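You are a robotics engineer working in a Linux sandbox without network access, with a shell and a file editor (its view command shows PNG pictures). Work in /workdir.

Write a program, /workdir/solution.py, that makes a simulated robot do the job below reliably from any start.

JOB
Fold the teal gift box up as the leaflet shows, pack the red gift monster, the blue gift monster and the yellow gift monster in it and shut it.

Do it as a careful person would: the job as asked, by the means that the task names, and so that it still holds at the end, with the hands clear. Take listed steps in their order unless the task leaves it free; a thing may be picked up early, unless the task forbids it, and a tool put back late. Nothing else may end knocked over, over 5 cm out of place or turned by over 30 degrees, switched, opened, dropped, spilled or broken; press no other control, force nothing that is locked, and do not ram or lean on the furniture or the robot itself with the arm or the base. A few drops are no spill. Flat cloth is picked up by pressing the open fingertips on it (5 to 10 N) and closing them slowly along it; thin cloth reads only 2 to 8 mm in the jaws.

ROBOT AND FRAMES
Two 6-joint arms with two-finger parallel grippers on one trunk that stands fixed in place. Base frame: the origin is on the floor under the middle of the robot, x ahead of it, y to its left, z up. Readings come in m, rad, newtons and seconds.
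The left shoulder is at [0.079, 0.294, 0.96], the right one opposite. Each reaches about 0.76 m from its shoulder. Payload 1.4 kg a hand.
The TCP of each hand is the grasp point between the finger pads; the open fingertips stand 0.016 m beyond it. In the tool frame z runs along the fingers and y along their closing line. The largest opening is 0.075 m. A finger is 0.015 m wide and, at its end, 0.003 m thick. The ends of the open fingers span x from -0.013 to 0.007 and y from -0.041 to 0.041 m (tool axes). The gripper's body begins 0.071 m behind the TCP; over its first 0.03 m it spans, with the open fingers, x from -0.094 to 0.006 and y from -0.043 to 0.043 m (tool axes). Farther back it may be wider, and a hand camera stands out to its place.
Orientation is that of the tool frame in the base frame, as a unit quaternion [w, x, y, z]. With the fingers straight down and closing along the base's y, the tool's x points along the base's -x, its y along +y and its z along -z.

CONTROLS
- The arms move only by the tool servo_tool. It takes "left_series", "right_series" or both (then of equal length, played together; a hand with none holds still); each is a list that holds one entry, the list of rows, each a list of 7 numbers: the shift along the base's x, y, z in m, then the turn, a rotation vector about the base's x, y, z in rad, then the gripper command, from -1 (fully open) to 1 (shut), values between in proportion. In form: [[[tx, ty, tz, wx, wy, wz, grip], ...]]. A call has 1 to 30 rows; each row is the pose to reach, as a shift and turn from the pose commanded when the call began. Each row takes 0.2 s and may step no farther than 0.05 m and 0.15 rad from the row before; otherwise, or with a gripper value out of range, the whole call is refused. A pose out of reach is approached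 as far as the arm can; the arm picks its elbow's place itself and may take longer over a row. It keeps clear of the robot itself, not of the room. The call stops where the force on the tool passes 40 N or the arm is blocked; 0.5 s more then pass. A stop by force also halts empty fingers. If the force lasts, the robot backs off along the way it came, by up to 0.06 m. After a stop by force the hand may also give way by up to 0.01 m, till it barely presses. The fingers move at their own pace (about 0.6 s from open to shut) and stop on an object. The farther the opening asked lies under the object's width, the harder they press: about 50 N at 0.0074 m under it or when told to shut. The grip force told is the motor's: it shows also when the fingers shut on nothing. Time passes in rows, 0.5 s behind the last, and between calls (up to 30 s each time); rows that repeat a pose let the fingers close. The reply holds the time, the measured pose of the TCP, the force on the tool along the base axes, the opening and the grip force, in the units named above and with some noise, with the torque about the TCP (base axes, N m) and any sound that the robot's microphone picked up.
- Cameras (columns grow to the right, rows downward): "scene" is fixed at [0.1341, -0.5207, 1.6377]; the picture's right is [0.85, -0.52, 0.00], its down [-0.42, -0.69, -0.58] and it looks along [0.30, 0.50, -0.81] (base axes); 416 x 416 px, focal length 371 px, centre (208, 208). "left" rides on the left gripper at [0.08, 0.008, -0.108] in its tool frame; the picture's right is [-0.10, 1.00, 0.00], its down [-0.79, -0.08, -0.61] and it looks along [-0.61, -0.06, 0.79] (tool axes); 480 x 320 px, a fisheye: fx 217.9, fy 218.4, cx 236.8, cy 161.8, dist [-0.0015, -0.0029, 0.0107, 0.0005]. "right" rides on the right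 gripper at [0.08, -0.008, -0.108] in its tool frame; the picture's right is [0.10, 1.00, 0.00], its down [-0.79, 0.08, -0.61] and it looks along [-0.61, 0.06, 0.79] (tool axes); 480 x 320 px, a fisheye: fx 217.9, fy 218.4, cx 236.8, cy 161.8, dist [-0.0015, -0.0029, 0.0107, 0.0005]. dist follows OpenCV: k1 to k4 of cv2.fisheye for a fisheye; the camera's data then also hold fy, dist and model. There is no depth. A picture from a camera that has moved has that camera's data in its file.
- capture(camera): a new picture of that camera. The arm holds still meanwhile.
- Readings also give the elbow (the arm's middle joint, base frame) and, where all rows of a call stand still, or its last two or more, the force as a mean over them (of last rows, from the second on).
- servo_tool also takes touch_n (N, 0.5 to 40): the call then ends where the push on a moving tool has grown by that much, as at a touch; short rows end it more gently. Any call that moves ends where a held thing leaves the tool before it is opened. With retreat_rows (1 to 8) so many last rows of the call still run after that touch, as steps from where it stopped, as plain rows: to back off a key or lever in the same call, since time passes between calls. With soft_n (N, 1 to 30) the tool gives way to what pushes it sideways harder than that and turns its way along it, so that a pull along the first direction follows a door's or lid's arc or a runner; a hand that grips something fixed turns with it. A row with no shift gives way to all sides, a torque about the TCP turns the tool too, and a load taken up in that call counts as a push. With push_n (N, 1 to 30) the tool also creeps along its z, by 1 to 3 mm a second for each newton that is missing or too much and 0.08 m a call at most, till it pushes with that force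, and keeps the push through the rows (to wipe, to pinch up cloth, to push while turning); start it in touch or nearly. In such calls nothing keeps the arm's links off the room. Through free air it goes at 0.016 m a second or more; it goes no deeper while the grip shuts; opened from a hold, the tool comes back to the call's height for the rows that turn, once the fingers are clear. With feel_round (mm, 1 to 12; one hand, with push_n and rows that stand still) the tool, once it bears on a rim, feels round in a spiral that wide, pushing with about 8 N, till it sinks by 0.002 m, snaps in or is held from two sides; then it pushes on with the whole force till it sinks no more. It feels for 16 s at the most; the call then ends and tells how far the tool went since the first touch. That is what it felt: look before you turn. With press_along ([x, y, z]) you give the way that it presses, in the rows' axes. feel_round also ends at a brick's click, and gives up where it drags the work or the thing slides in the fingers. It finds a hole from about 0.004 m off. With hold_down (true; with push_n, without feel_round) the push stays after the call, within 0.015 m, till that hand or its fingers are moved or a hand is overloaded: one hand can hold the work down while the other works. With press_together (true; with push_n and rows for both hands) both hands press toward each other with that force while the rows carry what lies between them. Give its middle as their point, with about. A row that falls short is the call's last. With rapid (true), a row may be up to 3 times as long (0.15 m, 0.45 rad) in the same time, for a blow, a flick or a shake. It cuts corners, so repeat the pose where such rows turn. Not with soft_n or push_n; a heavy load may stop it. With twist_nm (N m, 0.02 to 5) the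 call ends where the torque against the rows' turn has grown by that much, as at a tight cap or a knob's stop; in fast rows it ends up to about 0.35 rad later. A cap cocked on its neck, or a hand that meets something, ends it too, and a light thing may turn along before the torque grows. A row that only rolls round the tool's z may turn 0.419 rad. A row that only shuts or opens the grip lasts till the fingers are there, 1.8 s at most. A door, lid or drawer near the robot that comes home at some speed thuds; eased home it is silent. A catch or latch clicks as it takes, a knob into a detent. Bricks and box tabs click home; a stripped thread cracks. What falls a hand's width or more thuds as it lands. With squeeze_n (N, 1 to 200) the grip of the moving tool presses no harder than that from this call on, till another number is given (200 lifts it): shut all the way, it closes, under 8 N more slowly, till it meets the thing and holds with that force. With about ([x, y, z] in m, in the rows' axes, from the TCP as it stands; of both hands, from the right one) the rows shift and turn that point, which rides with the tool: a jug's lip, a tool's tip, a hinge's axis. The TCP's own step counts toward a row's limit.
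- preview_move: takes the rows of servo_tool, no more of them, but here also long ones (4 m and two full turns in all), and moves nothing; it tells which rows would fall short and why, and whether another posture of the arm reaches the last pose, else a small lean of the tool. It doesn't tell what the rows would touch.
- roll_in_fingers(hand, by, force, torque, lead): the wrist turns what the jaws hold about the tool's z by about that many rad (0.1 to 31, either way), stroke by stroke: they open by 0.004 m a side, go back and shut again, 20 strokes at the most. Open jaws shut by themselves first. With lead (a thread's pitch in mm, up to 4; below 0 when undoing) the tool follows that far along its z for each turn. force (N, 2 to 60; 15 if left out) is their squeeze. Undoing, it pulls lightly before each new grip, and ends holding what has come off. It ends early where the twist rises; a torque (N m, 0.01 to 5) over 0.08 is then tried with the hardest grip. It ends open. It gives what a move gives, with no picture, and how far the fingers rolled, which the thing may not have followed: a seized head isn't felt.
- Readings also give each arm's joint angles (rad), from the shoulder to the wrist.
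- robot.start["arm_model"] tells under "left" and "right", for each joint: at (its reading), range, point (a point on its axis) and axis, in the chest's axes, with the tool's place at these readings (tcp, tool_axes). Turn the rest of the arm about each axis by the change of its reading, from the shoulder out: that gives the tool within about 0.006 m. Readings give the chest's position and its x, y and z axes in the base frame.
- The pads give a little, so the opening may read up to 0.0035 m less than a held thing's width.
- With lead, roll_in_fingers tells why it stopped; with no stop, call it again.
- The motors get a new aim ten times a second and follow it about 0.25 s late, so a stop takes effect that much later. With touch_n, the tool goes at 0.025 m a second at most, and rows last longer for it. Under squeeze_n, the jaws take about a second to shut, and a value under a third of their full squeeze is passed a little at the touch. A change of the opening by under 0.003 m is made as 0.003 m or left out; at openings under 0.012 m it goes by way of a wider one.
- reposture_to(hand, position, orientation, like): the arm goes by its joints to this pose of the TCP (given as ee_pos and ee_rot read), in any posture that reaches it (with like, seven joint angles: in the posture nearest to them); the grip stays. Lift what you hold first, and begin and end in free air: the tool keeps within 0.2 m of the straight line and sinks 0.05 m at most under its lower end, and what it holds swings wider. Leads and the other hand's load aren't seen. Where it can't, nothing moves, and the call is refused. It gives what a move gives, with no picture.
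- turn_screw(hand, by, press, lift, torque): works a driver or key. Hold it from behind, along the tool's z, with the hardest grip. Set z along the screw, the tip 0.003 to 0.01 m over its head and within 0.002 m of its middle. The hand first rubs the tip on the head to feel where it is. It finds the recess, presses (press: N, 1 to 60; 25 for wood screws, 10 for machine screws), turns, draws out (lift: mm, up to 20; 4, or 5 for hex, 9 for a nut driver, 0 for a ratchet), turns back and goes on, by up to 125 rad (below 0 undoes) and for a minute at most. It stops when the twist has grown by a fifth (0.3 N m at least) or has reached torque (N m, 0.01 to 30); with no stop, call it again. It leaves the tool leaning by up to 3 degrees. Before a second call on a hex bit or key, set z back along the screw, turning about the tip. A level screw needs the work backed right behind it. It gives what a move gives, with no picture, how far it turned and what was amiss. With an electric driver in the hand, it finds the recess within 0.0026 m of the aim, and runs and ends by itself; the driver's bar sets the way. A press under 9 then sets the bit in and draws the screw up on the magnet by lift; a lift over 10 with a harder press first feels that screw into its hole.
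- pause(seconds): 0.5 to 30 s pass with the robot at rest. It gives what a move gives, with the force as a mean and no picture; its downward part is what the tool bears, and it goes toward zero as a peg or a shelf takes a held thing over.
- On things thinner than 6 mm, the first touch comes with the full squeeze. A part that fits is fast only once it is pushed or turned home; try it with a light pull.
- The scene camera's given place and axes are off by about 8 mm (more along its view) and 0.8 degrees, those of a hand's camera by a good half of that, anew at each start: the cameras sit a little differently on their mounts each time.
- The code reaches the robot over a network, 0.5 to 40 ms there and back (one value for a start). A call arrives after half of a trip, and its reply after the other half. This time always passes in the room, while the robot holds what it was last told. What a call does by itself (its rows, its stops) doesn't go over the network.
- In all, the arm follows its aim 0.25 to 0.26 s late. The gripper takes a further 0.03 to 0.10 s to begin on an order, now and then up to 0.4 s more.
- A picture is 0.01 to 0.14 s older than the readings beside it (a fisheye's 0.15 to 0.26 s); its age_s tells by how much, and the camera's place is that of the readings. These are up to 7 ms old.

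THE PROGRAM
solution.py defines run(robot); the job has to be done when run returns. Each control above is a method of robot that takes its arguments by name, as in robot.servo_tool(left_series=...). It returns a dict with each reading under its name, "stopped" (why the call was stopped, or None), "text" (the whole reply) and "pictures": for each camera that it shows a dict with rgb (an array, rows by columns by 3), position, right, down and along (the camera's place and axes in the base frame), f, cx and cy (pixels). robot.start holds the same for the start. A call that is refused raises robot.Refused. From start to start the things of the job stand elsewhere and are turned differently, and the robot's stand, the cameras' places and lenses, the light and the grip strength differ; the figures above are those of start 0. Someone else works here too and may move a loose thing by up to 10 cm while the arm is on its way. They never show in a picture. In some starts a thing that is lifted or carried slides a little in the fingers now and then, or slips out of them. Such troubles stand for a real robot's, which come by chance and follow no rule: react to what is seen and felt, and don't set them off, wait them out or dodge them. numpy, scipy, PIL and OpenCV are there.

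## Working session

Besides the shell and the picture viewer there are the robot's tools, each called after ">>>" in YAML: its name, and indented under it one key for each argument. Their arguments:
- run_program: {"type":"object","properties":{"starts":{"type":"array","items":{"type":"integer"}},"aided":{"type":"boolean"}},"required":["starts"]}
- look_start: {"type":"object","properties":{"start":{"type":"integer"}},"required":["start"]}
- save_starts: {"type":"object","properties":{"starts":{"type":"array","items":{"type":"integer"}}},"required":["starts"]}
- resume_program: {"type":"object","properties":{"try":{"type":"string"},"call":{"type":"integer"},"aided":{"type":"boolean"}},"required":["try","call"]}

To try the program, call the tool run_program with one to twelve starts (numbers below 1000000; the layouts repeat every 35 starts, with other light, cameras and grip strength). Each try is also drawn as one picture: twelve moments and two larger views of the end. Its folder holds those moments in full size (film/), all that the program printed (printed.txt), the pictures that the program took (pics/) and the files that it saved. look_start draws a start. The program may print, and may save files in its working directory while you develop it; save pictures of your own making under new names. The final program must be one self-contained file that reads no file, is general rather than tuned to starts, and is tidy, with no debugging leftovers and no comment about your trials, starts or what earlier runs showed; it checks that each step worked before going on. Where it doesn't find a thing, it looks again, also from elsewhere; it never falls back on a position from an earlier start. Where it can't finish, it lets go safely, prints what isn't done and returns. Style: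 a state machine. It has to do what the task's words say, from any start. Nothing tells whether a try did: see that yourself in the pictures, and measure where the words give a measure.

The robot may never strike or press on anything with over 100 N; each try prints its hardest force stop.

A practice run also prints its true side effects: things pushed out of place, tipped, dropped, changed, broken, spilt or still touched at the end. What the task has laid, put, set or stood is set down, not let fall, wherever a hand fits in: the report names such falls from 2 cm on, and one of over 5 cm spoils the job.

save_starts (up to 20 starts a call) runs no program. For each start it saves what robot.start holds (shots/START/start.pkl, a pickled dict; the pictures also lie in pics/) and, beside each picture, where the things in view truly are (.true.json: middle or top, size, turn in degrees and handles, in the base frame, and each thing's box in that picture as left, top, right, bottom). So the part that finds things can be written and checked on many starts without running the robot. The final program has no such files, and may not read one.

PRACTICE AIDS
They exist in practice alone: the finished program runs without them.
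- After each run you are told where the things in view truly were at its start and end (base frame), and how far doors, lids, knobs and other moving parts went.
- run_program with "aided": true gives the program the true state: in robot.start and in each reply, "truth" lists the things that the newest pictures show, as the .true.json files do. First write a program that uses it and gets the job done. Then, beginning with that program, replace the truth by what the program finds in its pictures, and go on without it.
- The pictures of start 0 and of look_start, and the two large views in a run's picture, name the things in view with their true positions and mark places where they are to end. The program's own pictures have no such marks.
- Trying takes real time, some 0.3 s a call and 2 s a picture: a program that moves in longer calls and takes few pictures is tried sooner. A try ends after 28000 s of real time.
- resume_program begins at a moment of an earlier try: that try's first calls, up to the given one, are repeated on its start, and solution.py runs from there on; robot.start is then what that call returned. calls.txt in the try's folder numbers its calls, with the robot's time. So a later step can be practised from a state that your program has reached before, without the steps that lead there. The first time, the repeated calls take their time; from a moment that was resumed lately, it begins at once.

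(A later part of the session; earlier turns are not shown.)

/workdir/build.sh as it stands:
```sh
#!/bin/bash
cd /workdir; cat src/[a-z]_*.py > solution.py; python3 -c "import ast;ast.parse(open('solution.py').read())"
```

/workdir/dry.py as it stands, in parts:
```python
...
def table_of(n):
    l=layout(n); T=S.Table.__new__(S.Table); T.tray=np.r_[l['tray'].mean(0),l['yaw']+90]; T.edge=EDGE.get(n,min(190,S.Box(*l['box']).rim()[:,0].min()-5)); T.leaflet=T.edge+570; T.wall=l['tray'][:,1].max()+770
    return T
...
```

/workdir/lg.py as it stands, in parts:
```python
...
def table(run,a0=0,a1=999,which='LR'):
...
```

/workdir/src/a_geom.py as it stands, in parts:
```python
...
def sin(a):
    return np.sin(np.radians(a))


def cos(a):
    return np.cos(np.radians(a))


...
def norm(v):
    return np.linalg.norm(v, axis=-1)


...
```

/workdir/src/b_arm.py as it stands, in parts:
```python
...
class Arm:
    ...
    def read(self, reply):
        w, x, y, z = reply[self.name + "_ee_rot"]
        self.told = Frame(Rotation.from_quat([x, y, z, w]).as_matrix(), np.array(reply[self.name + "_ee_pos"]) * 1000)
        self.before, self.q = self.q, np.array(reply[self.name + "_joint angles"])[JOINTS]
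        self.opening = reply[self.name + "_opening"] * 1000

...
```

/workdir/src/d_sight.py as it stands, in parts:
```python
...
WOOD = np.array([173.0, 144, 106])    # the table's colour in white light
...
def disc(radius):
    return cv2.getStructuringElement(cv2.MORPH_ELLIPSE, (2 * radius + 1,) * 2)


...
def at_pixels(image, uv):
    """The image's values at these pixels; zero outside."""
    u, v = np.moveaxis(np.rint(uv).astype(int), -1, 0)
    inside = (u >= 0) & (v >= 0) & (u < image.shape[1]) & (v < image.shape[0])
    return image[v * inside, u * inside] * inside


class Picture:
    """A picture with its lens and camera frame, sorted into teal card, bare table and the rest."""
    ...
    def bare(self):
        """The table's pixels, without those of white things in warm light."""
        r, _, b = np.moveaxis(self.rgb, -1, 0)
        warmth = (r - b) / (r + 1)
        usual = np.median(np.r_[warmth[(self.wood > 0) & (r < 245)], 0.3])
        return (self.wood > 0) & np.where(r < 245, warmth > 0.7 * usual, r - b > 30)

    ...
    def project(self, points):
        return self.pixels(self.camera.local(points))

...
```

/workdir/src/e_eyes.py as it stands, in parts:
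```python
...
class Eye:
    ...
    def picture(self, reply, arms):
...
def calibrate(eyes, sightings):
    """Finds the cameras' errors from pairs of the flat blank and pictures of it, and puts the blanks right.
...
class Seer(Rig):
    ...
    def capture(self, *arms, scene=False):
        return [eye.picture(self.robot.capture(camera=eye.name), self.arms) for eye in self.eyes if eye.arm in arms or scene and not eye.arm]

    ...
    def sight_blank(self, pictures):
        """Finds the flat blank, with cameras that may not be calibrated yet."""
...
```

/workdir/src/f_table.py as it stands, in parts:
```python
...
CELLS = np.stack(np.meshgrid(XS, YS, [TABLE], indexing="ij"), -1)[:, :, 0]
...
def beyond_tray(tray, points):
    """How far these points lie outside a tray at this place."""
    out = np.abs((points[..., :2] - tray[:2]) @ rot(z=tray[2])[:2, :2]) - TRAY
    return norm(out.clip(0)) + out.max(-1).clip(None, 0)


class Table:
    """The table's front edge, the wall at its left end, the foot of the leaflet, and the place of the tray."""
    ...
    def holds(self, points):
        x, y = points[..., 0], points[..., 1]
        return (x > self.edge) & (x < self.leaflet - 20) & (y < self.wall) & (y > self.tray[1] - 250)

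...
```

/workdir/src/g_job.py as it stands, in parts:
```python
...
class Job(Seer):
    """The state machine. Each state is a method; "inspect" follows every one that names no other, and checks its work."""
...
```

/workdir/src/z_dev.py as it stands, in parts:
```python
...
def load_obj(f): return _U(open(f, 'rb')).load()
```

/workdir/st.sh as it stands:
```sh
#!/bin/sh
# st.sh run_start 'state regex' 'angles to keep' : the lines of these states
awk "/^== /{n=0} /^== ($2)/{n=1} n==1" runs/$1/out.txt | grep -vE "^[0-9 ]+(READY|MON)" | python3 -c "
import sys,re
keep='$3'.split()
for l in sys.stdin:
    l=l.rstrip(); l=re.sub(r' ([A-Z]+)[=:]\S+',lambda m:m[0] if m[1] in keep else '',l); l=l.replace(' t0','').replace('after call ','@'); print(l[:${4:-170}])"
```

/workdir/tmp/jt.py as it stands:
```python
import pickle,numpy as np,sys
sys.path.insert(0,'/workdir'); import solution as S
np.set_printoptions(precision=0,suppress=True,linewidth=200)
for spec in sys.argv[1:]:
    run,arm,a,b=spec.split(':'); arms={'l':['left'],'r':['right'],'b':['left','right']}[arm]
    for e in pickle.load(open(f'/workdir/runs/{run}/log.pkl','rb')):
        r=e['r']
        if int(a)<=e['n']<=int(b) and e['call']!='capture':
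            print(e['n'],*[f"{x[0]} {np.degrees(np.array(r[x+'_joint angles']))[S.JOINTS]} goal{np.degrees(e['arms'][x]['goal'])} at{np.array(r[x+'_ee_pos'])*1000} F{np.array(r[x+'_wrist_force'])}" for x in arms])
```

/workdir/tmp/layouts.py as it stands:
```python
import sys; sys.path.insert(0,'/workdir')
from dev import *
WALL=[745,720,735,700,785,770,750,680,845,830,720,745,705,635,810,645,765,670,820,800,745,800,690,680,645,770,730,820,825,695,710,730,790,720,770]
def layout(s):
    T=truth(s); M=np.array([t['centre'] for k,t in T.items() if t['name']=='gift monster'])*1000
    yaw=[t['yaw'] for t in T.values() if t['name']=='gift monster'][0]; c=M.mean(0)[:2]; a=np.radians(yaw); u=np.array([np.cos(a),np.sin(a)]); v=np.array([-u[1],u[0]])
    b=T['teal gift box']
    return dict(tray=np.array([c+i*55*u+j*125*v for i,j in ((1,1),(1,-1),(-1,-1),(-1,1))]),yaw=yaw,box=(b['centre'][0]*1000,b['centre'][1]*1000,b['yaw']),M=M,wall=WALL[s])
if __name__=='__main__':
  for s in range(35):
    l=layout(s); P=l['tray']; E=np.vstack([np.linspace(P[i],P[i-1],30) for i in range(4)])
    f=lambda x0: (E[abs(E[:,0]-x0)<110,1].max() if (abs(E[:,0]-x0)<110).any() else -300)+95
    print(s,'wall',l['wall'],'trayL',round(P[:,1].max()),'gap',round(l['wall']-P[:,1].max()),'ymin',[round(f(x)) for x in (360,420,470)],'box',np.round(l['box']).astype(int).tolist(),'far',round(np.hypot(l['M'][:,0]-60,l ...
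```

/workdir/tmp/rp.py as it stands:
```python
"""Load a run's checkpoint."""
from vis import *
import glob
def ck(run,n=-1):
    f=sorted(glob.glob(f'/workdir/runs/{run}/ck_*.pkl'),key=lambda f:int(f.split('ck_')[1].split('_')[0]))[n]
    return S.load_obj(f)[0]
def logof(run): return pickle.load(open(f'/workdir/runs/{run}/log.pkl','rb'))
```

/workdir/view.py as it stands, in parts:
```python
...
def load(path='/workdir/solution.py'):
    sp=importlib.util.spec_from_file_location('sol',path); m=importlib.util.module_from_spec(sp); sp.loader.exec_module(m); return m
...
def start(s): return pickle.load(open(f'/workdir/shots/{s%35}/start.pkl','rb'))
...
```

```bash
cd /workdir; python3 - <<'EOF'
import pickle,numpy as np,sys
sys.path.insert(0,'/workdir'); import solution as S
np.set_printoptions(precision=1,suppress=True,linewidth=200)
for run,x,a,b in (('090_start65','right',329,334),('089_start45','right',219,223),('090_start50','left',385,388),('090_start59','left',396,399)):
    print(run)
    for e in pickle.load(open(f'/workdir/runs/{run}/log.pkl','rb')):
        r=e['r']
        if a<=e['n']<=b:
            print(e['n'],e['call'][:7],r['time'],np.degrees(np.array(r[x+'_joint angles']))[S.JOINTS],'goal',np.degrees(e['arms'][x]['goal']),np.array(r[x+'_ee_pos'])*1000,{k:v.get('age_s') for k,v in (e['pics'] or {}).items()})
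EOF
```

```text
090_start65
329 capture 525.1 [29.2 15.7 92.8 43.4 69.2 33.1] goal [29.1 15.2 93.1 43.2 68.9 33.1] [382.1 -26.9 981.5] {'right': 0.183}
330 servo_t 526.6 [29.1 15.7 92.8 43.4 69.1 33.1] goal [29.1 15.2 93.1 43.2 68.9 33.1] [382.2 -26.9 981.5] {}
331 servo_t 529.0 [12.5 47.9 35.3 78.1 91.4  9.5] goal [12.7 46.5 36.  80.  91.9  9.4] [ 536.1 -191.3  984.2] {}
332 capture 529.0 [12.5 47.9 35.3 78.1 91.4  9.5] goal [12.7 46.5 36.  80.  91.9  9.4] [ 536.1 -191.3  984.2] {'right': 0.185}
333 servo_t 531.4 [11.6 56.2 55.6 40.1 93.5  7.4] goal [11.4 54.9 55.1 39.9 93.9  7.5] [ 613.2 -190.7  838.8] {}
334 capture 531.4 [11.6 56.2 55.6 40.1 93.5  7.4] goal [11.4 54.9 55.1 39.9 93.9  7.5] [ 613.2 -190.7  838.8] {'right': 0.202}
089_start45
219 capture 351.8 [29.  30.9 82.1 40.5 68.1 35. ] goal [29.  30.9 81.7 40.3 68.1 35.4] [429.6   2.3 933.8] {'right': 0.181}
220 servo_t 354.5 [36.  75.7 25.5 44.  74.6 43. ] goal [36.2 75.2 25.5 45.3 74.7 43. ] [526.5 129.7 831.4] {}
221 capture 354.5 [36.  75.7 25.5 44.  74.6 43. ] goal [36.2 75.2 25.5 45.3 74.7 43. ] [526.5 129.7 831.4] {'left': 0.213}
222 capture 354.5 [36.  75.7 25.5 44.  74.6 43. ] goal [36.2 75.2 25.5 45.3 74.7 43. ] [526.5 129.7 831.4] {'right': 0.186}
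223 servo_t 355.8 [35.9 76.4 25.4 45.1 74.5 42.9] goal [36.  75.7 25.5 44.  74.6 43. ] [523.3 126.5 824. ] {}
090_start50
385 capture 642.8 [ 3.1 15.  92.  62.4 64.3  3. ] goal [ 3.1 15.1 91.5 62.9 64.2  2.8] [394.  207.5 973.7] {'right': 0.192}
386 servo_t 646.3 [-31.5  25.9 127.1   7.1   7.   12. ] goal [-31.8  26.  125.9   7.8   6.6  11.6] [392.7 309.1 911.5] {}
387 capture 646.3 [-31.5  25.9 127.1   7.1   7.   12. ] goal [-31.8  26.  125.9   7.8   6.6  11.6] [392.7 309.1 911.5] {'left': 0.174}
388 capture 646.3 [-31.5  25.9 127.1   7.1   7.   12. ] goal [-31.8  26.  125.9   7.8   6.6  11.6] [392.7 309.1 911.5] {'right': 0.19}
090_start59
396 capture 680.2 [ 0.9 16.4 90.3 64.2 63.1  1.4] goal [ 0.9 16.5 89.6 64.9 63.2  1.2] [396.7 218.2 974.3] {'right': 0.232}
397 servo_t 683.8 [-33.3  24.9 130.7  -3.1   6.3  20.1] goal [-33.4  24.3 130.1  -3.8   6.1  20.7] [390.9 317.5 914.1] {}
398 capture 683.8 [-33.3  24.9 130.7  -3.1   6.3  20.1] goal [-33.4  24.3 130.1  -3.8   6.1  20.7] [390.9 317.5 914.1] {'left': 0.184}
399 capture 683.8 [-33.3  24.9 130.7  -3.1   6.3  20.1] goal [-33.4  24.3 130.1  -3.8   6.1  20.7] [390.9 317.5 914.1] {'right': 0.243}
```

```bash
cd /workdir; cat tmp/lk.py | head -30; python3 - <<'EOF'
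import pickle,numpy as np,sys,cv2
sys.path.insert(0,'/workdir'); import solution as S
np.set_printoptions(precision=1,suppress=True,linewidth=200)
log=pickle.load(open('/workdir/runs/090_start65/log.pkl','rb')); ims=[]
for n in (332,334):
    e=[e for e in log if e['n']==n][0]; d=e['pics']['right']; p=S.Picture(d); im=np.array(d['rgb'])[...,::-1].copy()
    for k,t in e['truth'].items():
        if k.startswith('gift monster') or k=='gift tray':
            uv=p.project(np.array(t['centre'])*1000); cv2.circle(im,tuple(int(v) for v in uv),4,(0,255,0),-1)
    ims.append(im)
cv2.imwrite('tmp/a.png',np.hstack(ims))
EOF
```

```text
"""Overlay the looks of a run: lk.py run:n [run:n...]"""
from rp import *
import functools
logof=functools.lru_cache(2)(logof)
def looks_of(run): return pickle.load(open(f'/workdir/runs/{run}/looks.pkl','rb'))
RIG=S.Rig(type('R',(),dict(start=pickle.load(open('/workdir/shots/0/start.pkl','rb')))))
def hands_of(e):
    out=[]
    for a in RIG.arms:
        a.read(e['r']); a.offset=e['arms'][a.name]['offset'] if e['arms'] else np.zeros(6); out+=[a.pose()(p) for p in S.hand_parts(a.opening)[1:]]
    return out
def pics_at(run,n):
    L=logof(run); k=[l for l in looks_of(run) if l['n']==n and l['cams']][-1]; out=[]
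    caps=[[e for e in L if e['call']=='capture' and e['n']<=n and c[0] in e['pics']][-1] for c in k['cams']]
    for e,(name,R,p) in zip(caps,k['cams']):
        P=S.Picture(e['pics'][name]); P.camera=S.Frame(R,p); P.sort(hands_of(e)); P.name=name; out.append(P)
    return k,out,caps[-1]['truth']
def mkbox(t): return S.Box(*t[0],t[1])
if __name__=='__main__':
    ims=[]
    for a in sys.argv[1:]:
        run,n=a.split(':'); k,ps,_=pics_at(run,int(n))
        for p in ps:
            m=masks(p); m[p.clear==0]//=3; ims+=[overlay(p,mkbox(k['box'])),m]
    tile(ims,4,220)
```

View /workdir/tmp/a.png

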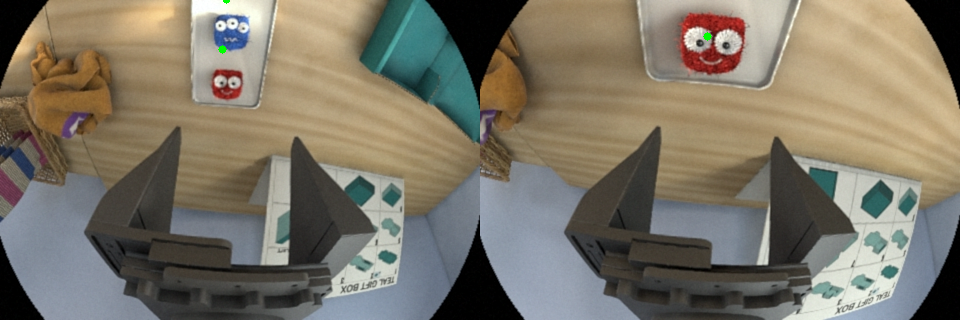

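```bash
cd /workdir; cat > solution.py <<'EOF'
import numpy as np, cv2
def run(robot):
    def show(tag, r=None):
        p = robot.capture(camera='right')['pictures']['right']; im = np.float32(p['rgb']); R, G, B = im[..., 0], im[..., 1], im[..., 2]
        uv = np.argwhere((R > 2 * G + 8) & (B > 0.6 * G))[:, ::-1]
        print(tag, np.median(uv, 0), r and np.degrees(r['right_joint angles']).round(1), r and r['time'])
    show('at once')
    for i in range(3):
        show('pause', robot.pause(seconds=0.5))
EOF
```

```text
(no output)
```

>>> resume_program:
  try: "090_start65"
  call: 331
  aided: false

```text
start 65: the program ran to its end; ended at 532 s after 7 calls; force stops 2, the hardest at 40 N; side effects: none; picture: runs/091_start65/film.png
truly, at the start (base frame, m): teal gift box middle [0.369, 0.122, 0.741], turned -128.0 degrees; gift monster middle [0.582, -0.205, 0.76], turned 93.0 degrees; teal gift box inside top [0.37, 0.121, 0.743], turned -128.0 degrees; gift monster middle [0.501, -0.209, 0.759], turned 93.0 degrees; gift monster middle [0.421, -0.214, 0.76], turned 93.0 degrees; teal gift box right side middle [0.299, 0.032, 0.741], turned to 0.0 degrees (shut 90.0, open 0.0); teal gift box front wall middle [0.291, 0.182, 0.741], turned to -0.0 degrees (shut 90.0, open 0.0); teal gift box right front ear middle [0.22, 0.093, 0.741], turned to -0.0 degrees (shut 90.0, open 0.0); teal gift box wall top middle [0.269, 0.199, 0.741], turned to -0.0 degrees (shut 90.0, open 0.0); teal gift box inner wall middle [0.247, 0.216, 0.741], turned to -0.0 degrees (shut 90.0, open 0.0); teal gift box back wall middle [0.447, 0.061, 0.741], turned to -0.0 degrees (shut 90.0, open 0.0); teal gift box right back ear middle [0.377,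 -0.028, 0.741], turned to 0.0 degrees (shut 90.0, open 0.0); teal gift box left side middle [0.438, 0.211, 0.741], turned to 0.0 degrees (shut 90.0, open 0.0); teal gift box left front ear middle [0.359, 0.273, 0.741], turned to -0.0 degrees (shut 90.0, open 0.0); teal gift box left back ear middle [0.516, 0.151, 0.741], turned to 0.0 degrees (shut 90.0, open 0.0); teal gift box lid middle [0.521, 0.004, 0.741], turned to 0.0 degrees (shut 90.0, open 0.0)
truly, at the end (base frame, m): teal gift box middle [0.417, 0.074, 0.741], turned -6.0 degrees; gift monster middle [0.582, -0.205, 0.76], turned 93.0 degrees; teal gift box inside top [0.418, 0.076, 0.743], turned -6.0 degrees; gift monster middle [0.501, -0.209, 0.759], turned 93.0 degrees; gift monster middle [0.421, -0.214, 0.76], turned 93.0 degrees; teal gift box left lid wing middle [0.352, 0.251, 0.819], turned to 95.4 degrees (shut 90.0, open 0.0); teal gift box lid flap middle [0.441, 0.307, 0.857], turned to 60.7 degrees (shut 90.0, open 0.0); teal gift box lid middle [0.435, 0.249, 0.802], turned to 0.1 degrees (shut 90.0, open 0.0); teal gift box right lid wing middle [0.517, 0.234, 0.819], turned to 94.0 degrees (shut 90.0, open 0.0); teal gift box left back ear middle [0.364, 0.151, 0.765], turned to 90.9 degrees (shut 90.0, open 0.0); teal gift box back wall middle [0.427, 0.169, 0.754], turned to 30.8 degrees (shut 90.0, open 0.0); gift tray middle [0.502, -0.209, 0.745], turned 93.0 degrees; teal gift box left side middle [0.33, 0.083, 0.766], turned to 91.5 degrees (shut 90.0, open 0.0); teal gift box right back ear middle [0.485, 0.138, 0.765], turned to 90.4 degrees (shut 90.0, open 0.0); teal gift box right front ear middle [0.469, -0.002, 0.765], turned to 89.6 degrees (shut 90.0, open 0.0);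 teal gift box wall top middle [0.41, 0.004, 0.791], turned to 85.4 degrees (shut 90.0, open 0.0)
truly, parts that move: teal gift box right side turns from 90 (shut) to 0 (open) degrees: 0 at the start, -0.1 to 160.2 on the way, 91.5 at the end; teal gift box front wall turns from 90 (shut) to 0 (open) degrees: -0 at the start, -0 to 90.7 on the way, 89.4 at the end; teal gift box right front ear turns from 90 (shut) to 0 (open) degrees: -0 at the start, -76 to 172 on the way, 89.6 at the end; teal gift box wall top turns from 90 (shut) to 0 (open) degrees: -0 at the start, -0 to 98.2 on the way, 85.4 at the end; teal gift box inner wall turns from 90 (shut) to 0 (open) degrees: -0 at the start, -0 to 110 on the way, 93.7 at the end; teal gift box back wall turns from 90 (shut) to 0 (open) degrees: -0 at the start, -2 to 84.7 on the way, 30.8 at the end; teal gift box right back ear turns from 90 (shut) to 0 (open) degrees: 0 at the start, -76 to 172 on the way, 90.4 at the end; teal gift box left side turns from 90 (shut) to 0 (open) degrees: 0 at the start, -1.3 to 161.2 on the way, 91.5 at the end
at once [226.  89.] None None
pause [226.  65.] [12.5 47.9  0.  35.1 78.  91.5  9.4] 530.0
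pause [226.  65.] [12.5 47.9  0.  35.1 78.  91.5  9.4] 531.0
pause [226.  65.] [12.5 47.9  0.  35.  78.  91.5  9.4] 532.1
```

```bash
cd /workdir; sh build.sh; cat > tmp/mb.py <<'EOF'
"""blob statistics of monsters and look-alikes in logged pictures"""
import sys,glob,pickle; sys.path.insert(0,'/workdir/tmp'); sys.path.insert(0,'/workdir')
import numpy as np,cv2, solution as S
from lk import hands_of
out=[]
for run in sys.argv[1:]:
    L=pickle.load(open(f'/workdir/runs/{run}/log.pkl','rb')); ck=sorted(glob.glob(f'/workdir/runs/{run}/ck_*.pkl'),key=lambda f:int(f.split('ck_')[1].split('_')[0]))
    if not ck: continue
    job=S.load_obj(ck[-1])[0]; eyes={e.name:e for e in job.eyes}
    for e in L:
        if e['call']!='capture' or not e['arms'] or not (e['tag'].startswith(('pack','shut')) or e['tag']=='inspect' and e['n']%3==0): continue
        for a in job.arms: a.read(e['r']); a.sent_q=e['arms'][a.name]['sent']
        name=list(e['pics'])[0]; p=eyes[name].picture({'pictures':e['pics']},job.arms)
        balance=np.median(np.vstack([p.rgb[(p.wood>0)&(p.rgb[...,0]<245)],S.WOOD]),0)
        rgb=p.rgb*S.WOOD/S.WOOD[0]*balance[0]/balance; r,g,b=np.moveaxis(rgb,-1,0)
        uv=p.project(S.CELLS+(0,0,S.MONSTER)); M=[np.array(t['centre'])*1000 for k,t in e['truth'].items() if k.startswith('gift monster')]
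        for c,m in {"red":(r>1.7*g+8)&(b>0.6*g),"blue":(b>1.45*r+8)&(b>1.25*g),"yellow":(b<0.54*g-4)&(g>0.5*r)}.items():
            m=S.at_pixels(cv2.morphologyEx(np.uint8(m),cv2.MORPH_OPEN,S.disc(1)),uv).astype(np.uint8)
            n,bl=cv2.connectedComponents(cv2.morphologyEx(m,cv2.MORPH_CLOSE,S.disc(2)))
            for i in range(1,n):
                w=(bl==i)&(m>0)
                if w.sum()<15: continue
                h=cv2.moments(cv2.convexHull(np.float32(S.CELLS[w][:,:2]))); mid=np.array([h['m10'],h['m01']])/(h['m00']+1e-6)
                if not job.table.holds(mid): continue
                col=np.median(np.stack([S.at_pixels(x,uv[w]) for x in (r,g,b)],-1),0)
                ring=np.r_[mid,760]+[(32*S.cos(a),32*S.sin(a),0) for a in range(0,360,30)]
                out.append((run,e['n'],name,c,h['m00'],w.sum()*25,col[1]/col[0],col[2]/max(col[1],1),col.max(),min([S.norm(x[:2]-mid) for x in M]+[999]),S.beyond_tray(job.table.tray,mid),bool(S.at_pixels(p.clear,p.project(ring)).all()),S.norm(p.camera.p-np.r_[mid,760]),*mid))
pickle.dump(out,open(f'/workdir/tmp/mb_{sys.argv[1]}.pkl','wb'))
EOF
cd tmp; rm -f mb_*.pkl; (python3 mb.py 090_start41 090_start50 090_start56 090_start58 090_start59 090_start62 090_start65 090_start67 & python3 mb.py 089_start48 089_start51 089_start52 089_start54 089_start55 090_start60 089_start45; wait) 2>&1 | tail -5
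python3 - <<'EOF'
import pickle,glob,numpy as np
D=[x for f in glob.glob('/workdir/tmp/mb_*.pkl') for x in pickle.load(open(f,'rb'))]
np.set_printoptions(precision=2,suppress=True,linewidth=200)
for c in 'red','blue','yellow':
    for t in True,False:
        X=[x for x in D if x[3]==c and (x[9]<45)==t and x[11] and 800<x[4]<4500]
        if not X: continue
        A=np.array([x[4:11]+x[12:13] for x in X]); print(c,t,len(X))
        for q in 0,2,50,98,100: print('   ',np.percentile(A,q,0))
EOF
```

```text
red True 304
    [812.5  800.     0.26   0.76  92.66   0.71 -54.35 155.27]
    [914.   925.     0.28   0.79 116.18   2.47 -51.62 185.46]
    [1675.   1525.      0.32    0.89  174.19   13.54  -32.79  415.36]
    [2197.75 2325.      0.4     0.97  246.05   31.09  235.79  663.58]
    [2262.5  2425.      0.42    1.01  250.66   35.83  272.26  698.6 ]
blue True 373
    [875.   975.     1.26   1.38 100.34   0.34 -54.95 162.64]
    [1118.   1200.      1.31    1.48  112.25    1.84  -54.43  186.76]
    [1737.5  1650.      1.53    1.69  161.15   13.8   -46.1   387.72]
    [2387.5  2439.      1.82    1.83  225.78   29.93  227.47  663.53]
    [3012.5  2850.      1.99    1.86  237.48   34.87  251.68 1170.62]
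yellow True 332
    [825.   750.     0.72   0.16 133.87   0.89 -54.96 177.33]
    [ 945.25 1006.      0.74    0.19  158.41    2.39  -54.32  188.21]
    [1637.5  1575.      0.79    0.26  206.65   13.88  -43.88  417.42]
    [2192.25 2400.      0.92    0.44  251.18   31.05  164.21  761.75]
    [2350.   2550.      0.96    0.48  252.61   34.77  220.79 2219.33]
yellow False 98
    [825.   700.     0.64   0.43 107.51  45.88 101.21 285.12]
    [836.75 820.5    0.65   0.45 126.59 159.47 111.51 311.13]
    [2568.75 2300.      0.69    0.49  171.65  244.6   173.3   824.88]
    [4306.75 4004.5     0.71    0.51  248.55  527.65  237.64 2146.86]
    [4450.   4175.      0.86    0.51  253.99  530.85  328.24 2149.73]
```

```bash
cd /workdir; python3 - <<'EOF'
import pickle,glob,numpy as np
D=[x for f in glob.glob('/workdir/tmp/mb_*.pkl') for x in pickle.load(open(f,'rb'))]
np.set_printoptions(precision=2,suppress=True,linewidth=200)
for t in True,False:
    X=[x for x in D if x[3]=='yellow' and (x[9]<60)==t and x[11] and 800<x[4]<3200]
    v=np.array([x[6]*(1-x[7]) for x in X]); print(t,len(X),np.percentile(v,[0,1,5,50,95,99,100]))
    if not t: print(sorted([(round(x[6]*(1-x[7]),2),x[0],x[1],round(x[10])) for x in X])[-4:])
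    else: print(sorted([(round(x[6]*(1-x[7]),2),x[0],x[1],round(x[12])) for x in X])[:6])
for c in 'red','blue','yellow':
    X=[x for x in D if x[3]==c and x[9]<45 and x[11] and x[12]<300]
    print(c,np.percentile([x[4] for x in X],[0,2,10,50,100]))
EOF
./st.sh 090_start60 "front_wall|drag|tip_f" "FW WT IW" 200 | cut -c1-210 | head -40; grep table runs/090_start60/out.txt
```

```text
True 332 [0.47 0.48 0.51 0.58 0.63 0.7  0.74]
[(np.float64(0.47), '089_start48', 117, 772), (np.float64(0.47), '090_start65', 246, 624), (np.float64(0.48), '089_start48', 333, 734), (np.float64(0.48), '089_start52', 54, 410), (np.float64(0.48), '089_start55', 243, 666), (np.float64(0.48), '090_start65', 177, 333)]
False 62 [0.34 0.34 0.34 0.35 0.37 0.4  0.43]
[(np.float64(0.37), '090_start56', 376, 147), (np.float64(0.37), '090_start62', 186, 181), (np.float64(0.38), '089_start45', 207, 180), (np.float64(0.43), '089_start48', 303, 112)]
red [1037.5 1057.5 1075.  1287.5 2037.5]
blue [1087.5 1096.5 1237.5 1650.  2400. ]
yellow [1037.5  1275.75 1316.25 1562.5  1775.  ]
== drag @195 t=327.7
199 taken (-1, 0, 0, 1) -> [368.  85. -74.]: L tip(-90 -8 23) err(-1 -7 -4) F(-0 1 4) g2.2 | box [376 109 741] -87
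200 dragged: L tip(-72 -32 24) err(-2 -4 -3) F(0 0 2) g2.2 | box [375  98 742] -72
204 LOOK [-5.  -7.8 -2. ] 99036 3 | box [375  98 742] -72
== tip_forward @204 t=361.9
208 taken: L tip(-59 67 17) err(-4 -4 -5) F(1 -0 3) g2.2 | box [373  97 742] -71
209 tipped: L tip(-61 -13 120) err(-6 -6 -10) F(1 -0 1) g2.3 | box [336  85 797] -69 t49 FW=49
213 LOOK [-5.8 -8.2 -2.1] 113471 0 | box [376  93 742] -73 FW=21
== front_wall @213 t=381.8
   ODD 217 {'left hand out of reach, approached as far as the arm can': "row 9 (row 9: the arm would meet the robot's body; short by 0.003 m and 0.0 rad)"}
   HALT 217 the move was cut short (left hand out of reach, approached as far as the arm can)
225 LOOK [-6.4 -8.7 -1.9] 115646 0 | box [377  96 741] -73 FW=20
== front_wall @225 t=396.8
   ODD 229 {'left hand out of reach, approached as far as the arm can': "row 4 (row 4: the arm would meet the robot's body; short by 0.009 m and 0.0 rad)"}
   HALT 229 the move was cut short (left hand out of reach, approached as far as the arm can)
237 LOOK [-6.3 -8.9 -1.8] 115654 0 | box [377  96 741] -73 FW=20
== drag @237 t=410.8
241 taken (-1, 0, 0, 1) -> [368. 130. -84.]: L tip(-87 -5 23) err(0 -5 -3) F(-0 1 2) g2.5 | box [378  94 741] -74 FW=20
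243 dragged: L tip(-123 20 27) err(4 -2 1) F(-3 1 -0) g2.2 | box [380 131 743] -82 t1 FW=20
247 LOOK [-4.7 -7.8 -1.9] 97330 33 | box [380 131 742] -82 FW=20
== front_wall @247 t=439.0
251 ready: L tip(-28 -141 18) err(-3 -1 -2) F(-0 -0 3) g75.1 R tip(11 30 2) err(-1 -5 -1) F(-1 1 -14) g0.0 | box [381 134 741] -82 FW=15
   ODD 252 {'left hand out of reach, approached as far as the arm can': 'row 16 (row 16: the arm would meet the other arm; short by 0.004 m and 0.0 rad)'}
   HALT 252 the move was cut short (left hand out of reach, approached as far as the arm can)
   ODD 253 {'right hand out of reach, approached as far as the arm can': 'row 1 (row 1: the arm would meet the other arm; short by 0.035 m and 0.087 rad)'}
260 LOOK [-4.4 -6.4 -1.5] 107834 0 | box [350  92 741] -83 FW=38
== drag @260 t=457.7
264 taken (-1, 0, 0, 1) -> [368. 115. -64.]: L tip(-85 -1 24) err(1 -1 -3) F(-0 0 1) g2.7 | box [351  88 742] -83 FW=38
266 dragged: L tip(-104 -6 26) err(4 -1 -0) F(-2 1 0) g2.2 | box [375 115 743] -63 t1 FW=38
270 LOOK [-5.1 -7.1 -1.6] 100655 35 | box [375 115 741] -63 FW=38
== front_wall @270 t=475.6
table {'tray': array([ 400., -185.,  -72.]), 'edge': np.int64(160), 'wall': np.int64(715), 'leaflet': np.int64(700)}
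```

```bash
cd /workdir; grep -n "def layout" -A22 dry.py | cut -c1-200; python3 - <<'EOF'
import glob,re,sys
sys.path.insert(0,'/workdir')
from dry import *
for d in sorted(glob.glob('runs/089*')+glob.glob('runs/090*')):
    l=[x for x in open(d+'/out.txt') if x.startswith('table')]
    if not l: continue
    n=int(d.split('start')[1])%35; t=table_of(n); v=list(map(float,re.findall(r'-?\d+\.?\d*',l[0].replace('int64',''))))
    print(d[5:],n,v,'true',t.tray.round(),round(t.edge),round(t.wall),round(t.leaflet))
EOF
```

```text
089_start45 10 [475.0, -230.0, 12.0, 190.0, 690.0, 780.0] true [ 478. -210.   13.] 190 642 760
089_start48 13 [595.0, -240.0, -75.0, 160.0, 670.0, 860.0] true [ 593. -236.  -76.] 190 668 760
089_start50 15 [405.0, -220.0, 24.0, 175.0, 730.0, 735.0] true [ 403. -227.   21.] 180 639 750
089_start51 16 [330.0, -170.0, -15.0, 175.0, 790.0, 725.0] true [ 340. -168.  -15.] 184 687 754
089_start52 17 [545.0, -180.0, -33.0, 170.0, 725.0, 845.0] true [ 540. -176.  -32.] 250 707 820
089_start54 19 [510.0, -90.0, 18.0, 190.0, 810.0, 740.0] true [507. -77. 199.] 190 786 760
089_start55 20 [545.0, -200.0, -21.0, 240.0, 725.0, 825.0] true [ 542. -189.  -20.] 190 675 760
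090_start41 6 [470.0, -195.0, -21.0, 240.0, 765.0, 790.0] true [ 468. -180.  159.] 250 686 820
090_start50 15 [405.0, -220.0, 24.0, 175.0, 725.0, 735.0] true [ 403. -227.   21.] 180 639 750
090_start56 21 [410.0, -110.0, -21.0, 175.0, 810.0, 730.0] true [ 417. -109.  161.] 189 754 759
090_start58 23 [475.0, -140.0, 3.0, 235.0, 725.0, 785.0] true [ 473. -145.    2.] 240 684 810
090_start59 24 [425.0, -225.0, -54.0, 100.0, 720.0, 730.0] true [ 424. -230.  -56.] 134 675 704
090_start60 25 [400.0, -185.0, -72.0, 160.0, 715.0, 700.0] true [ 411. -179.  107.] 179 727 749
090_start62 27 [490.0, -110.0, -24.0, 245.0, 820.0, 815.0] true [ 481. -115.  155.] 250 757 820
090_start63 28 [450.0, -110.0, 69.0, 145.0, 820.0, 680.0] true [ 443. -106.  251.] 163 800 733
090_start65 30 [495.0, -235.0, 0.0, 145.0, 705.0, 745.0] true [ 501. -210.  183.] 176 621 746
090_start67 32 [275.0, -90.0, -75.0, 190.0, 780.0, 725.0] true [281. -79. -74.] 190 827 760
```

```bash
cd /workdir; cat tmp/mt.py | cut -c1-220; cat dry.py | cut -c1-220 | head -30; python3 -c "
import json,glob
for n in (25,28,21,24):
    for f in glob.glob(f'shots/{n}/pics/*scene.true.json'):
        for t in json.load(open(f)) if isinstance(json.load(open(f)),list) else json.load(open(f)).get('things',[]):
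            if 'leaflet' in t['name']: print(n,t)
"
```

```text
import sys,pickle,numpy as np
sys.path.insert(0,'/workdir'); import solution as S
run,a,b,x,y=sys.argv[1],*map(int,sys.argv[2:6])
log=pickle.load(open(f'/workdir/runs/{run}/log.pkl','rb')); at=np.array([x,y]); last=None
for e in log:
    if a<=e['n']<=b:
        M=[v for k,v in e['truth'].items() if k.startswith('gift monster') and v['n']==e['n']]
        if not M: continue
        m=min(M,key=lambda v:np.linalg.norm(np.array(v['centre'][:2])*1000-at))
        s=f"{(np.array(m['centre'])*1000).round().astype(int).tolist()} {m['yaw']:.0f} t{m['tilt']} tcp {(np.array(e['r']['right_ee_pos'])*1000).round().astype(int).tolist()} {e['r']['right_opening']*1000:.0f}/{e['r']['r
        if s!=last and e['call']!='capture': print(e['n'],round(e['r']['time'],1),s)
        last=s
"""Dry run of the whole machine: ideal arms, every step works."""
import sys,os,io,contextlib; sys.path[:0]=['/workdir','/workdir/tmp']
from view import *
from layouts import layout
from scipy.spatial import cKDTree
from functools import lru_cache
def skin(P,d=9):
    h=ConvexHull(P); out=[]
    for a,b,c in P[h.simplices]:
        n=int(max(S.norm(a-b),S.norm(a-c),S.norm(b-c))/d)+1
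        out+=[a+(b-a)*i/n+(c-a)*j/n for i in range(n+1) for j in range(n+1-i)]
    out=np.array(out); return out[np.unique(np.round(out/6),axis=0,return_index=True)[1]]
@lru_cache(None)
def hand_pts(g): return np.vstack([skin(p) for p in hand_parts(g)])
def flat(poly):
    p=np.array(poly,np.float32); G=np.stack(np.meshgrid(*[np.linspace(a,b,int((b-a)/6)+2) for a,b in zip(p.min(0),p.max(0))]),-1).reshape(-1,2)
    G=G[[cv2.pointPolygonTest(p,(float(x),float(y)),True)>-0.5 for x,y in G]]; return np.c_[G,np.full(len(G),1.5)]
FL={n:flat(p[3]) for n,p in S.PANELS.items()}
EDGE={0:335,7:325,9:155,15:180,23:240,26:110,33:240,6:250,17:250,27:250}
class Fake:
    Refused=Exception
    def __init__(s,n): s.start=start(n); s.frames=[]; s.rows=0; s.near={}
    def capture(s,**k): return {}
    def state(s): return ''
def table_of(n):
    l=layout(n); T=S.Table.__new__(S.Table); T.tray=np.r_[l['tray'].mean(0),l['yaw']+90]; T.edge=EDGE.get(n,min(190,S.Box(*l['box']).rim()[:,0].min()-5)); T.leaflet=T.edge+570; T.wall=l['tray'][:,1].max()+770
    return T
def dry(n,first=None,box=None,setup=None,until=None,check=True,jitter=(0,0,0)):
    f=Fake(n); job=S.Job(f); l=layout(n); f.job=job; job.box=job.hoped=box or S.Box(*l['box']); job.table=table_of(n); job.left.room=job.table.wall-110
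    job.sightings=[] if first else [[job.box]]; f.transit=False; f.state='start'; job.clicks=2; f.M=l['M'].copy(); f.log=[]
```

>>> save_starts:
  starts: [60,63,65,56]

```text
shots/60: start.pkl, pics/000_scene.true.json, pics/000_right.true.json, pics/000_left.true.json
shots/63: start.pkl, pics/000_scene.true.json, pics/000_right.true.json, pics/000_left.true.json
shots/65: start.pkl, pics/000_scene.true.json, pics/000_right.true.json, pics/000_left.true.json
shots/56: start.pkl, pics/000_scene.true.json, pics/000_right.true.json, pics/000_left.true.json
```

```bash
cd /workdir; cat > tmp/sv.py <<'EOF'
"""replay the survey of a run; keep the job and its sightings"""
import sys,pickle,io,contextlib; sys.path.insert(0,'/workdir')
import numpy as np,cv2, solution as S
def survey(run):
    L=[e for e in pickle.load(open(f'/workdir/runs/{run}/log.pkl','rb')) if e['tag']=='survey']
    st=pickle.load(open(f"/workdir/shots/{run.split('start')[1]}/start.pkl",'rb'))
    j=S.Job(type('R',(),dict(start=st))()); j.note=lambda *a:None
    j.sight_blank([e.picture(st,j.arms) for e in j.eyes]); pics=[]
    for e in L:
        if e['call']!='capture': continue
        for a in j.arms: a.read(e['r']); a.sent_q=e['arms'][a.name]['sent']
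        name=list(e['pics'])[0]; pics.append([x for x in j.eyes if x.name==name][0].picture({'pictures':e['pics']},j.arms))
        if name=='scene': j.sight_blank(pics); pics=[]
    S.calibrate(j.eyes,j.sightings); j.box=j.sightings[-1][0]; return j
if __name__=='__main__':
    ims=[]
    for run in sys.argv[1:]:
        j=survey(run); P=[p for _,ps in j.sightings for p in ps]; T=S.Table(P,j.box); print(run,vars(T),len(P))
        votes=sum(np.float32(S.at_pixels(p.bare(),p.project(S.CELLS))) for p in P); votes=cv2.medianBlur(votes,3)
        free=(votes/(0.6*cv2.dilate(votes,S.disc(14))+1)).clip(0,1)
        sc=[p for p in P if p.eye.name=='scene'][0]; top=np.stack([S.at_pixels(sc.rgb[...,k],sc.project(S.CELLS)) for k in (2,1,0)],-1)
        im=np.vstack([np.uint8(top)[::-1,::-1],np.uint8(np.repeat((free*255)[::-1,::-1,None],3,2))]).copy()
        for o in 0,len(S.XS): cv2.line(im,(0,o+len(S.XS)-1-int((T.leaflet-100)/5)),(40,o+len(S.XS)-1-int((T.leaflet-100)/5)),(0,0,255))
        ims.append(im)
    cv2.imwrite('/workdir/tmp/a.png',np.hstack(ims))
EOF
python3 tmp/sv.py 090_start60 090_start63 090_start65; grep -h -A0 "leaflet" shots/6[035]/pics/*.true.json | head -3 | cut -c1-100; python3 - <<'EOF'
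import json,glob
for n in 60,63,65,56:
    for f in glob.glob(f'/workdir/shots/{n}/pics/*.true.json'):
        d=json.load(open(f)); d=d if isinstance(d,list) else next(v for v in d.values() if isinstance(v,list))
        for t in d:
            if 'leaflet' in t['name']: print(n,{k:v for k,v in t.items() if k!='name'}); break
EOF
```

```text
090_start60 {'tray': array([ 400., -185.,  -72.]), 'edge': np.int64(160), 'wall': np.int64(715), 'leaflet': np.int64(700)} 12
090_start63 {'tray': array([ 450., -110.,   69.]), 'edge': np.int64(145), 'wall': np.int64(820), 'leaflet': np.int64(680)} 12
090_start65 {'tray': array([ 495., -235.,    0.]), 'edge': np.int64(145), 'wall': np.int64(705), 'leaflet': np.int64(745)} 15
```

View /workdir/tmp/a.png

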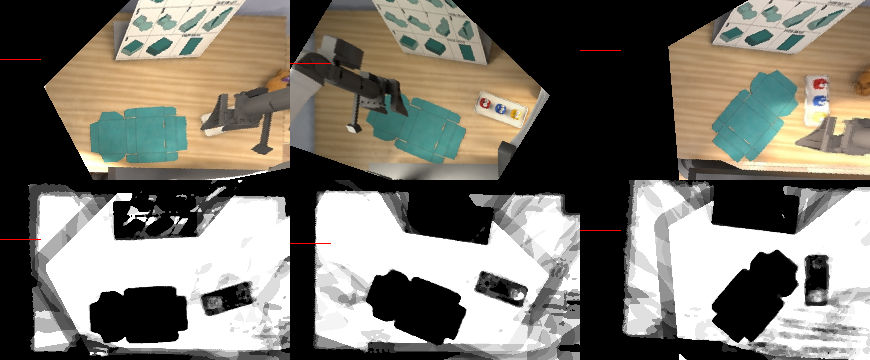

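```bash
cd /workdir; grep -E "down|LOOK" runs/090_start63/out.txt | sed -E 's/: [LR] tip.*//; s/ t0.*//' | cut -c1-130; grep -E "down|LOOK|ODD" runs/090_start65/out.txt | head -9| sed -E 's/ t0.*//' | cut -c1-190;  grep -E "down|ODD" runs/089_start55/out.txt | head -6| sed -E 's/ t0.*//' | cut -c1-190; python3 tmp/jt.py 090_start65:r:23:24 090_start65:r:36:37 089_start55:r:50:51 090_start50:l:80:81
```

```text
 15 LOOK [ 7.1 -4.2 -0. ] 158921 0  | box [335 264 741] -22
 19 down [  92 -135    0] [-52.  51. -12.] -> [311. 325. -35.] goal [368 265 -83]
 24 LOOK [ 8.1 -3.2 -0.5] 147134 0  | box [302 332 742] -35
 28 down [-132  205    0] [ 64. -28. -49.] -> [347. 272. -84.] goal [368 265 -83]
 33 LOOK [ 5.6 -3.3 -0. ] 133267 0  | box [347 284 742] -72
 37 down [-132  205    0] [ 16.  -1. -11.] -> [361. 265. -83.] goal [368 265 -83]
 42 LOOK [ 6.2 -3.5  0. ] 128978 0  | box [350 272 742] -77
 46 down [-132  205    0] [ 8. -0. -5.] -> [362. 259. -83.] goal [368 265 -83]
 51 LOOK [ 6.1 -3.4 -0.7] 128734 0  | box [349 266 742] -79
 55 down [-104  135    0] [ 5.  4. -3.] -> [362. 258. -83.] goal [368 265 -83]
 60 LOOK [ 5.4 -3.5 -0.5] 128768 0  | box [351 264 742] -80
 64 down [  92 -135    0] [-9.  3. -3.] -> [355. 271. -83.] goal [368 265 -83]
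 69 LOOK [ 6.4 -3.5 -0.1] 131364 0  | box [348 275 742] -84
 73 down [-144  -85    0] [9. 0. 3.] -> [355. 264. -81.] goal [368 265 -83]
 78 LOOK [ 6.3 -3.5 -0.4] 131023 0  | box [347 270 742] -82
 82 down [-104  135    0] [ 5.  4. -3.] -> [361. 261. -86.] goal [368 265 -83]
 87 LOOK [ 6.1 -2.7  0. ] 128904 0  | box [348 263 742] -85
 91 down [104 135   0] [-5.  4.  3.] -> [358. 263. -82.] goal [368 265 -83]
 96 LOOK [ 5.9 -1.8  0.1] 130989 0  | box [349 269 742] -82
100 down [-104  135    0] [ 5.  4. -3.] -> [362. 262. -85.] goal [368 265 -83]
105 LOOK [ 6.3 -3.4  0.1] 128944 0  | box [350 268 742] -83
109 down [-104  135    0] [ 5.  4. -3.] -> [363. 259. -86.] goal [368 265 -83]
114 LOOK [ 5.1 -2.5 -0.7] 129340 0  | box [352 262 741] -85
 19 LOOK [  3.9 -12.1  -2.5] 139729 0  | box [369 122 741] -128
 23 down [104 135   0] [-93. -21.  26.] -> [ 415.  192. -104.] goal [413 130 -83]: R tip(128 143 -2) err(4 -2 -2) F(-0 0 -2) g0.0 | box [369 122 741] -128
   ODD 24 stopped in row 13 (right hand): the force on the tool passed its limit at 40 N (the readings are from after the stop); the commanded pose is now the m
 32 LOOK [  6.9 -12.   -3. ] 124550 0  | box [396 160 742] -110
 36 down [132 205   0] [-31.  -6.  22.] -> [410. 176. -92.] goal [413 130 -83]: R tip(155 199 -2) err(1 -5 -2) F(-1 1 -4) g0.0 | box [396 160 742] -110
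   ODD 37 stopped in row 10 (right hand): the force on the tool passed its limit at 40 N (the readings are from after the stop); the commanded pose is now the m
 45 LOOK [  6.4 -12.5  -2.5] 128865 0  | box [403 169 742] -104
 49 down [ -92 -135    0] [39.  4. 14.] -> [402. 117. -93.] goal [413 130 -83]: L tip(-108 -154 5) err(-0 -3 5) F(0 -0 -5) g0.0 | box [403 169 742] -104
 54 LOOK [  4.3 -13.6  -2.7] 133600 0  | box [404 131 742] -92
 23 down [-104  135    0] [ 31. -50.  12.] -> [ 406.  103. -105.] goal [428 130 -83]: L tip(-124 136 5) err(0 -8 6) F(-1 4 -6) g0.0 | box [460 110 742] -117
 32 down [104 135   0] [-41.  20.  20.] -> [436. 135. -85.] goal [428 130 -83]: R tip(127 142 1) err(3 -2 1) F(-1 0 -3) g0.0 | box [404 103 741] -105
 41 down [104 135   0] [-17.  10.   9.] -> [442. 135. -89.] goal [428 130 -83]: R tip(128 138 3) err(3 -6 3) F(-1 2 -5) g0.0 | box [427 123 742] -97
 50 down [104 135   0] [-17.  10.   9.] -> [452. 142. -87.] goal [428 130 -83]: R tip(128 137 3) err(4 -7 4) F(-1 2 -4) g0.0 | box [437 128 741] -95
   ODD 51 stopped in row 5 (right hand): the force on the tool passed its limit at 40 N (the readings are from after the stop); the commanded pose is now the me
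   ODD 229 {'heard': 'click, click'}
23 r [36. 54. 77. 47. 91.  1.] goal[36. 54. 77. 46. 91.  1.] at[401. -51. 755.] F[ 0. -0.  8.]
24 r [41. 59. 65. 30. 93. -1.] goal[41. 62. 64. 16. 91.  1.] at[482.  49. 771.] F[2. 2. 3.]
36 r [29. 62. 60. 37. 91.  1.] goal[29. 62. 61. 36. 91.  1.] at[528. -42. 762.] F[-2. -0. 10.]
37 r [32. 64. 58. 25. 95. -1.] goal[35. 74. 44. 17. 91.  1.] at[567.   5. 771.] F[7. 4. 0.]
50 r [30. 62. 65. 21. 91. -1.] goal[30. 63. 65. 19. 90. -1.] at[555. -12. 756.] F[-4. -2. 10.]
51 r [32. 63. 63. 20. 94. -2.] goal[34. 70. 53. 17. 90. -1.] at[564.  -1. 759.] F[3. 3. 1.]
80 l [  7.  25. 152. -43.  64.  52.] goal[  8.  26. 152. -45.  63.  52.] at[379. 157. 793.] F[-7. 11. 14.]
81 l [  6.  27. 152. -46.  62.  53.] goal[ 10.  30. 151. -49.  65.  53.] at[382. 155. 791.] F[-3.  6.  8.]
```

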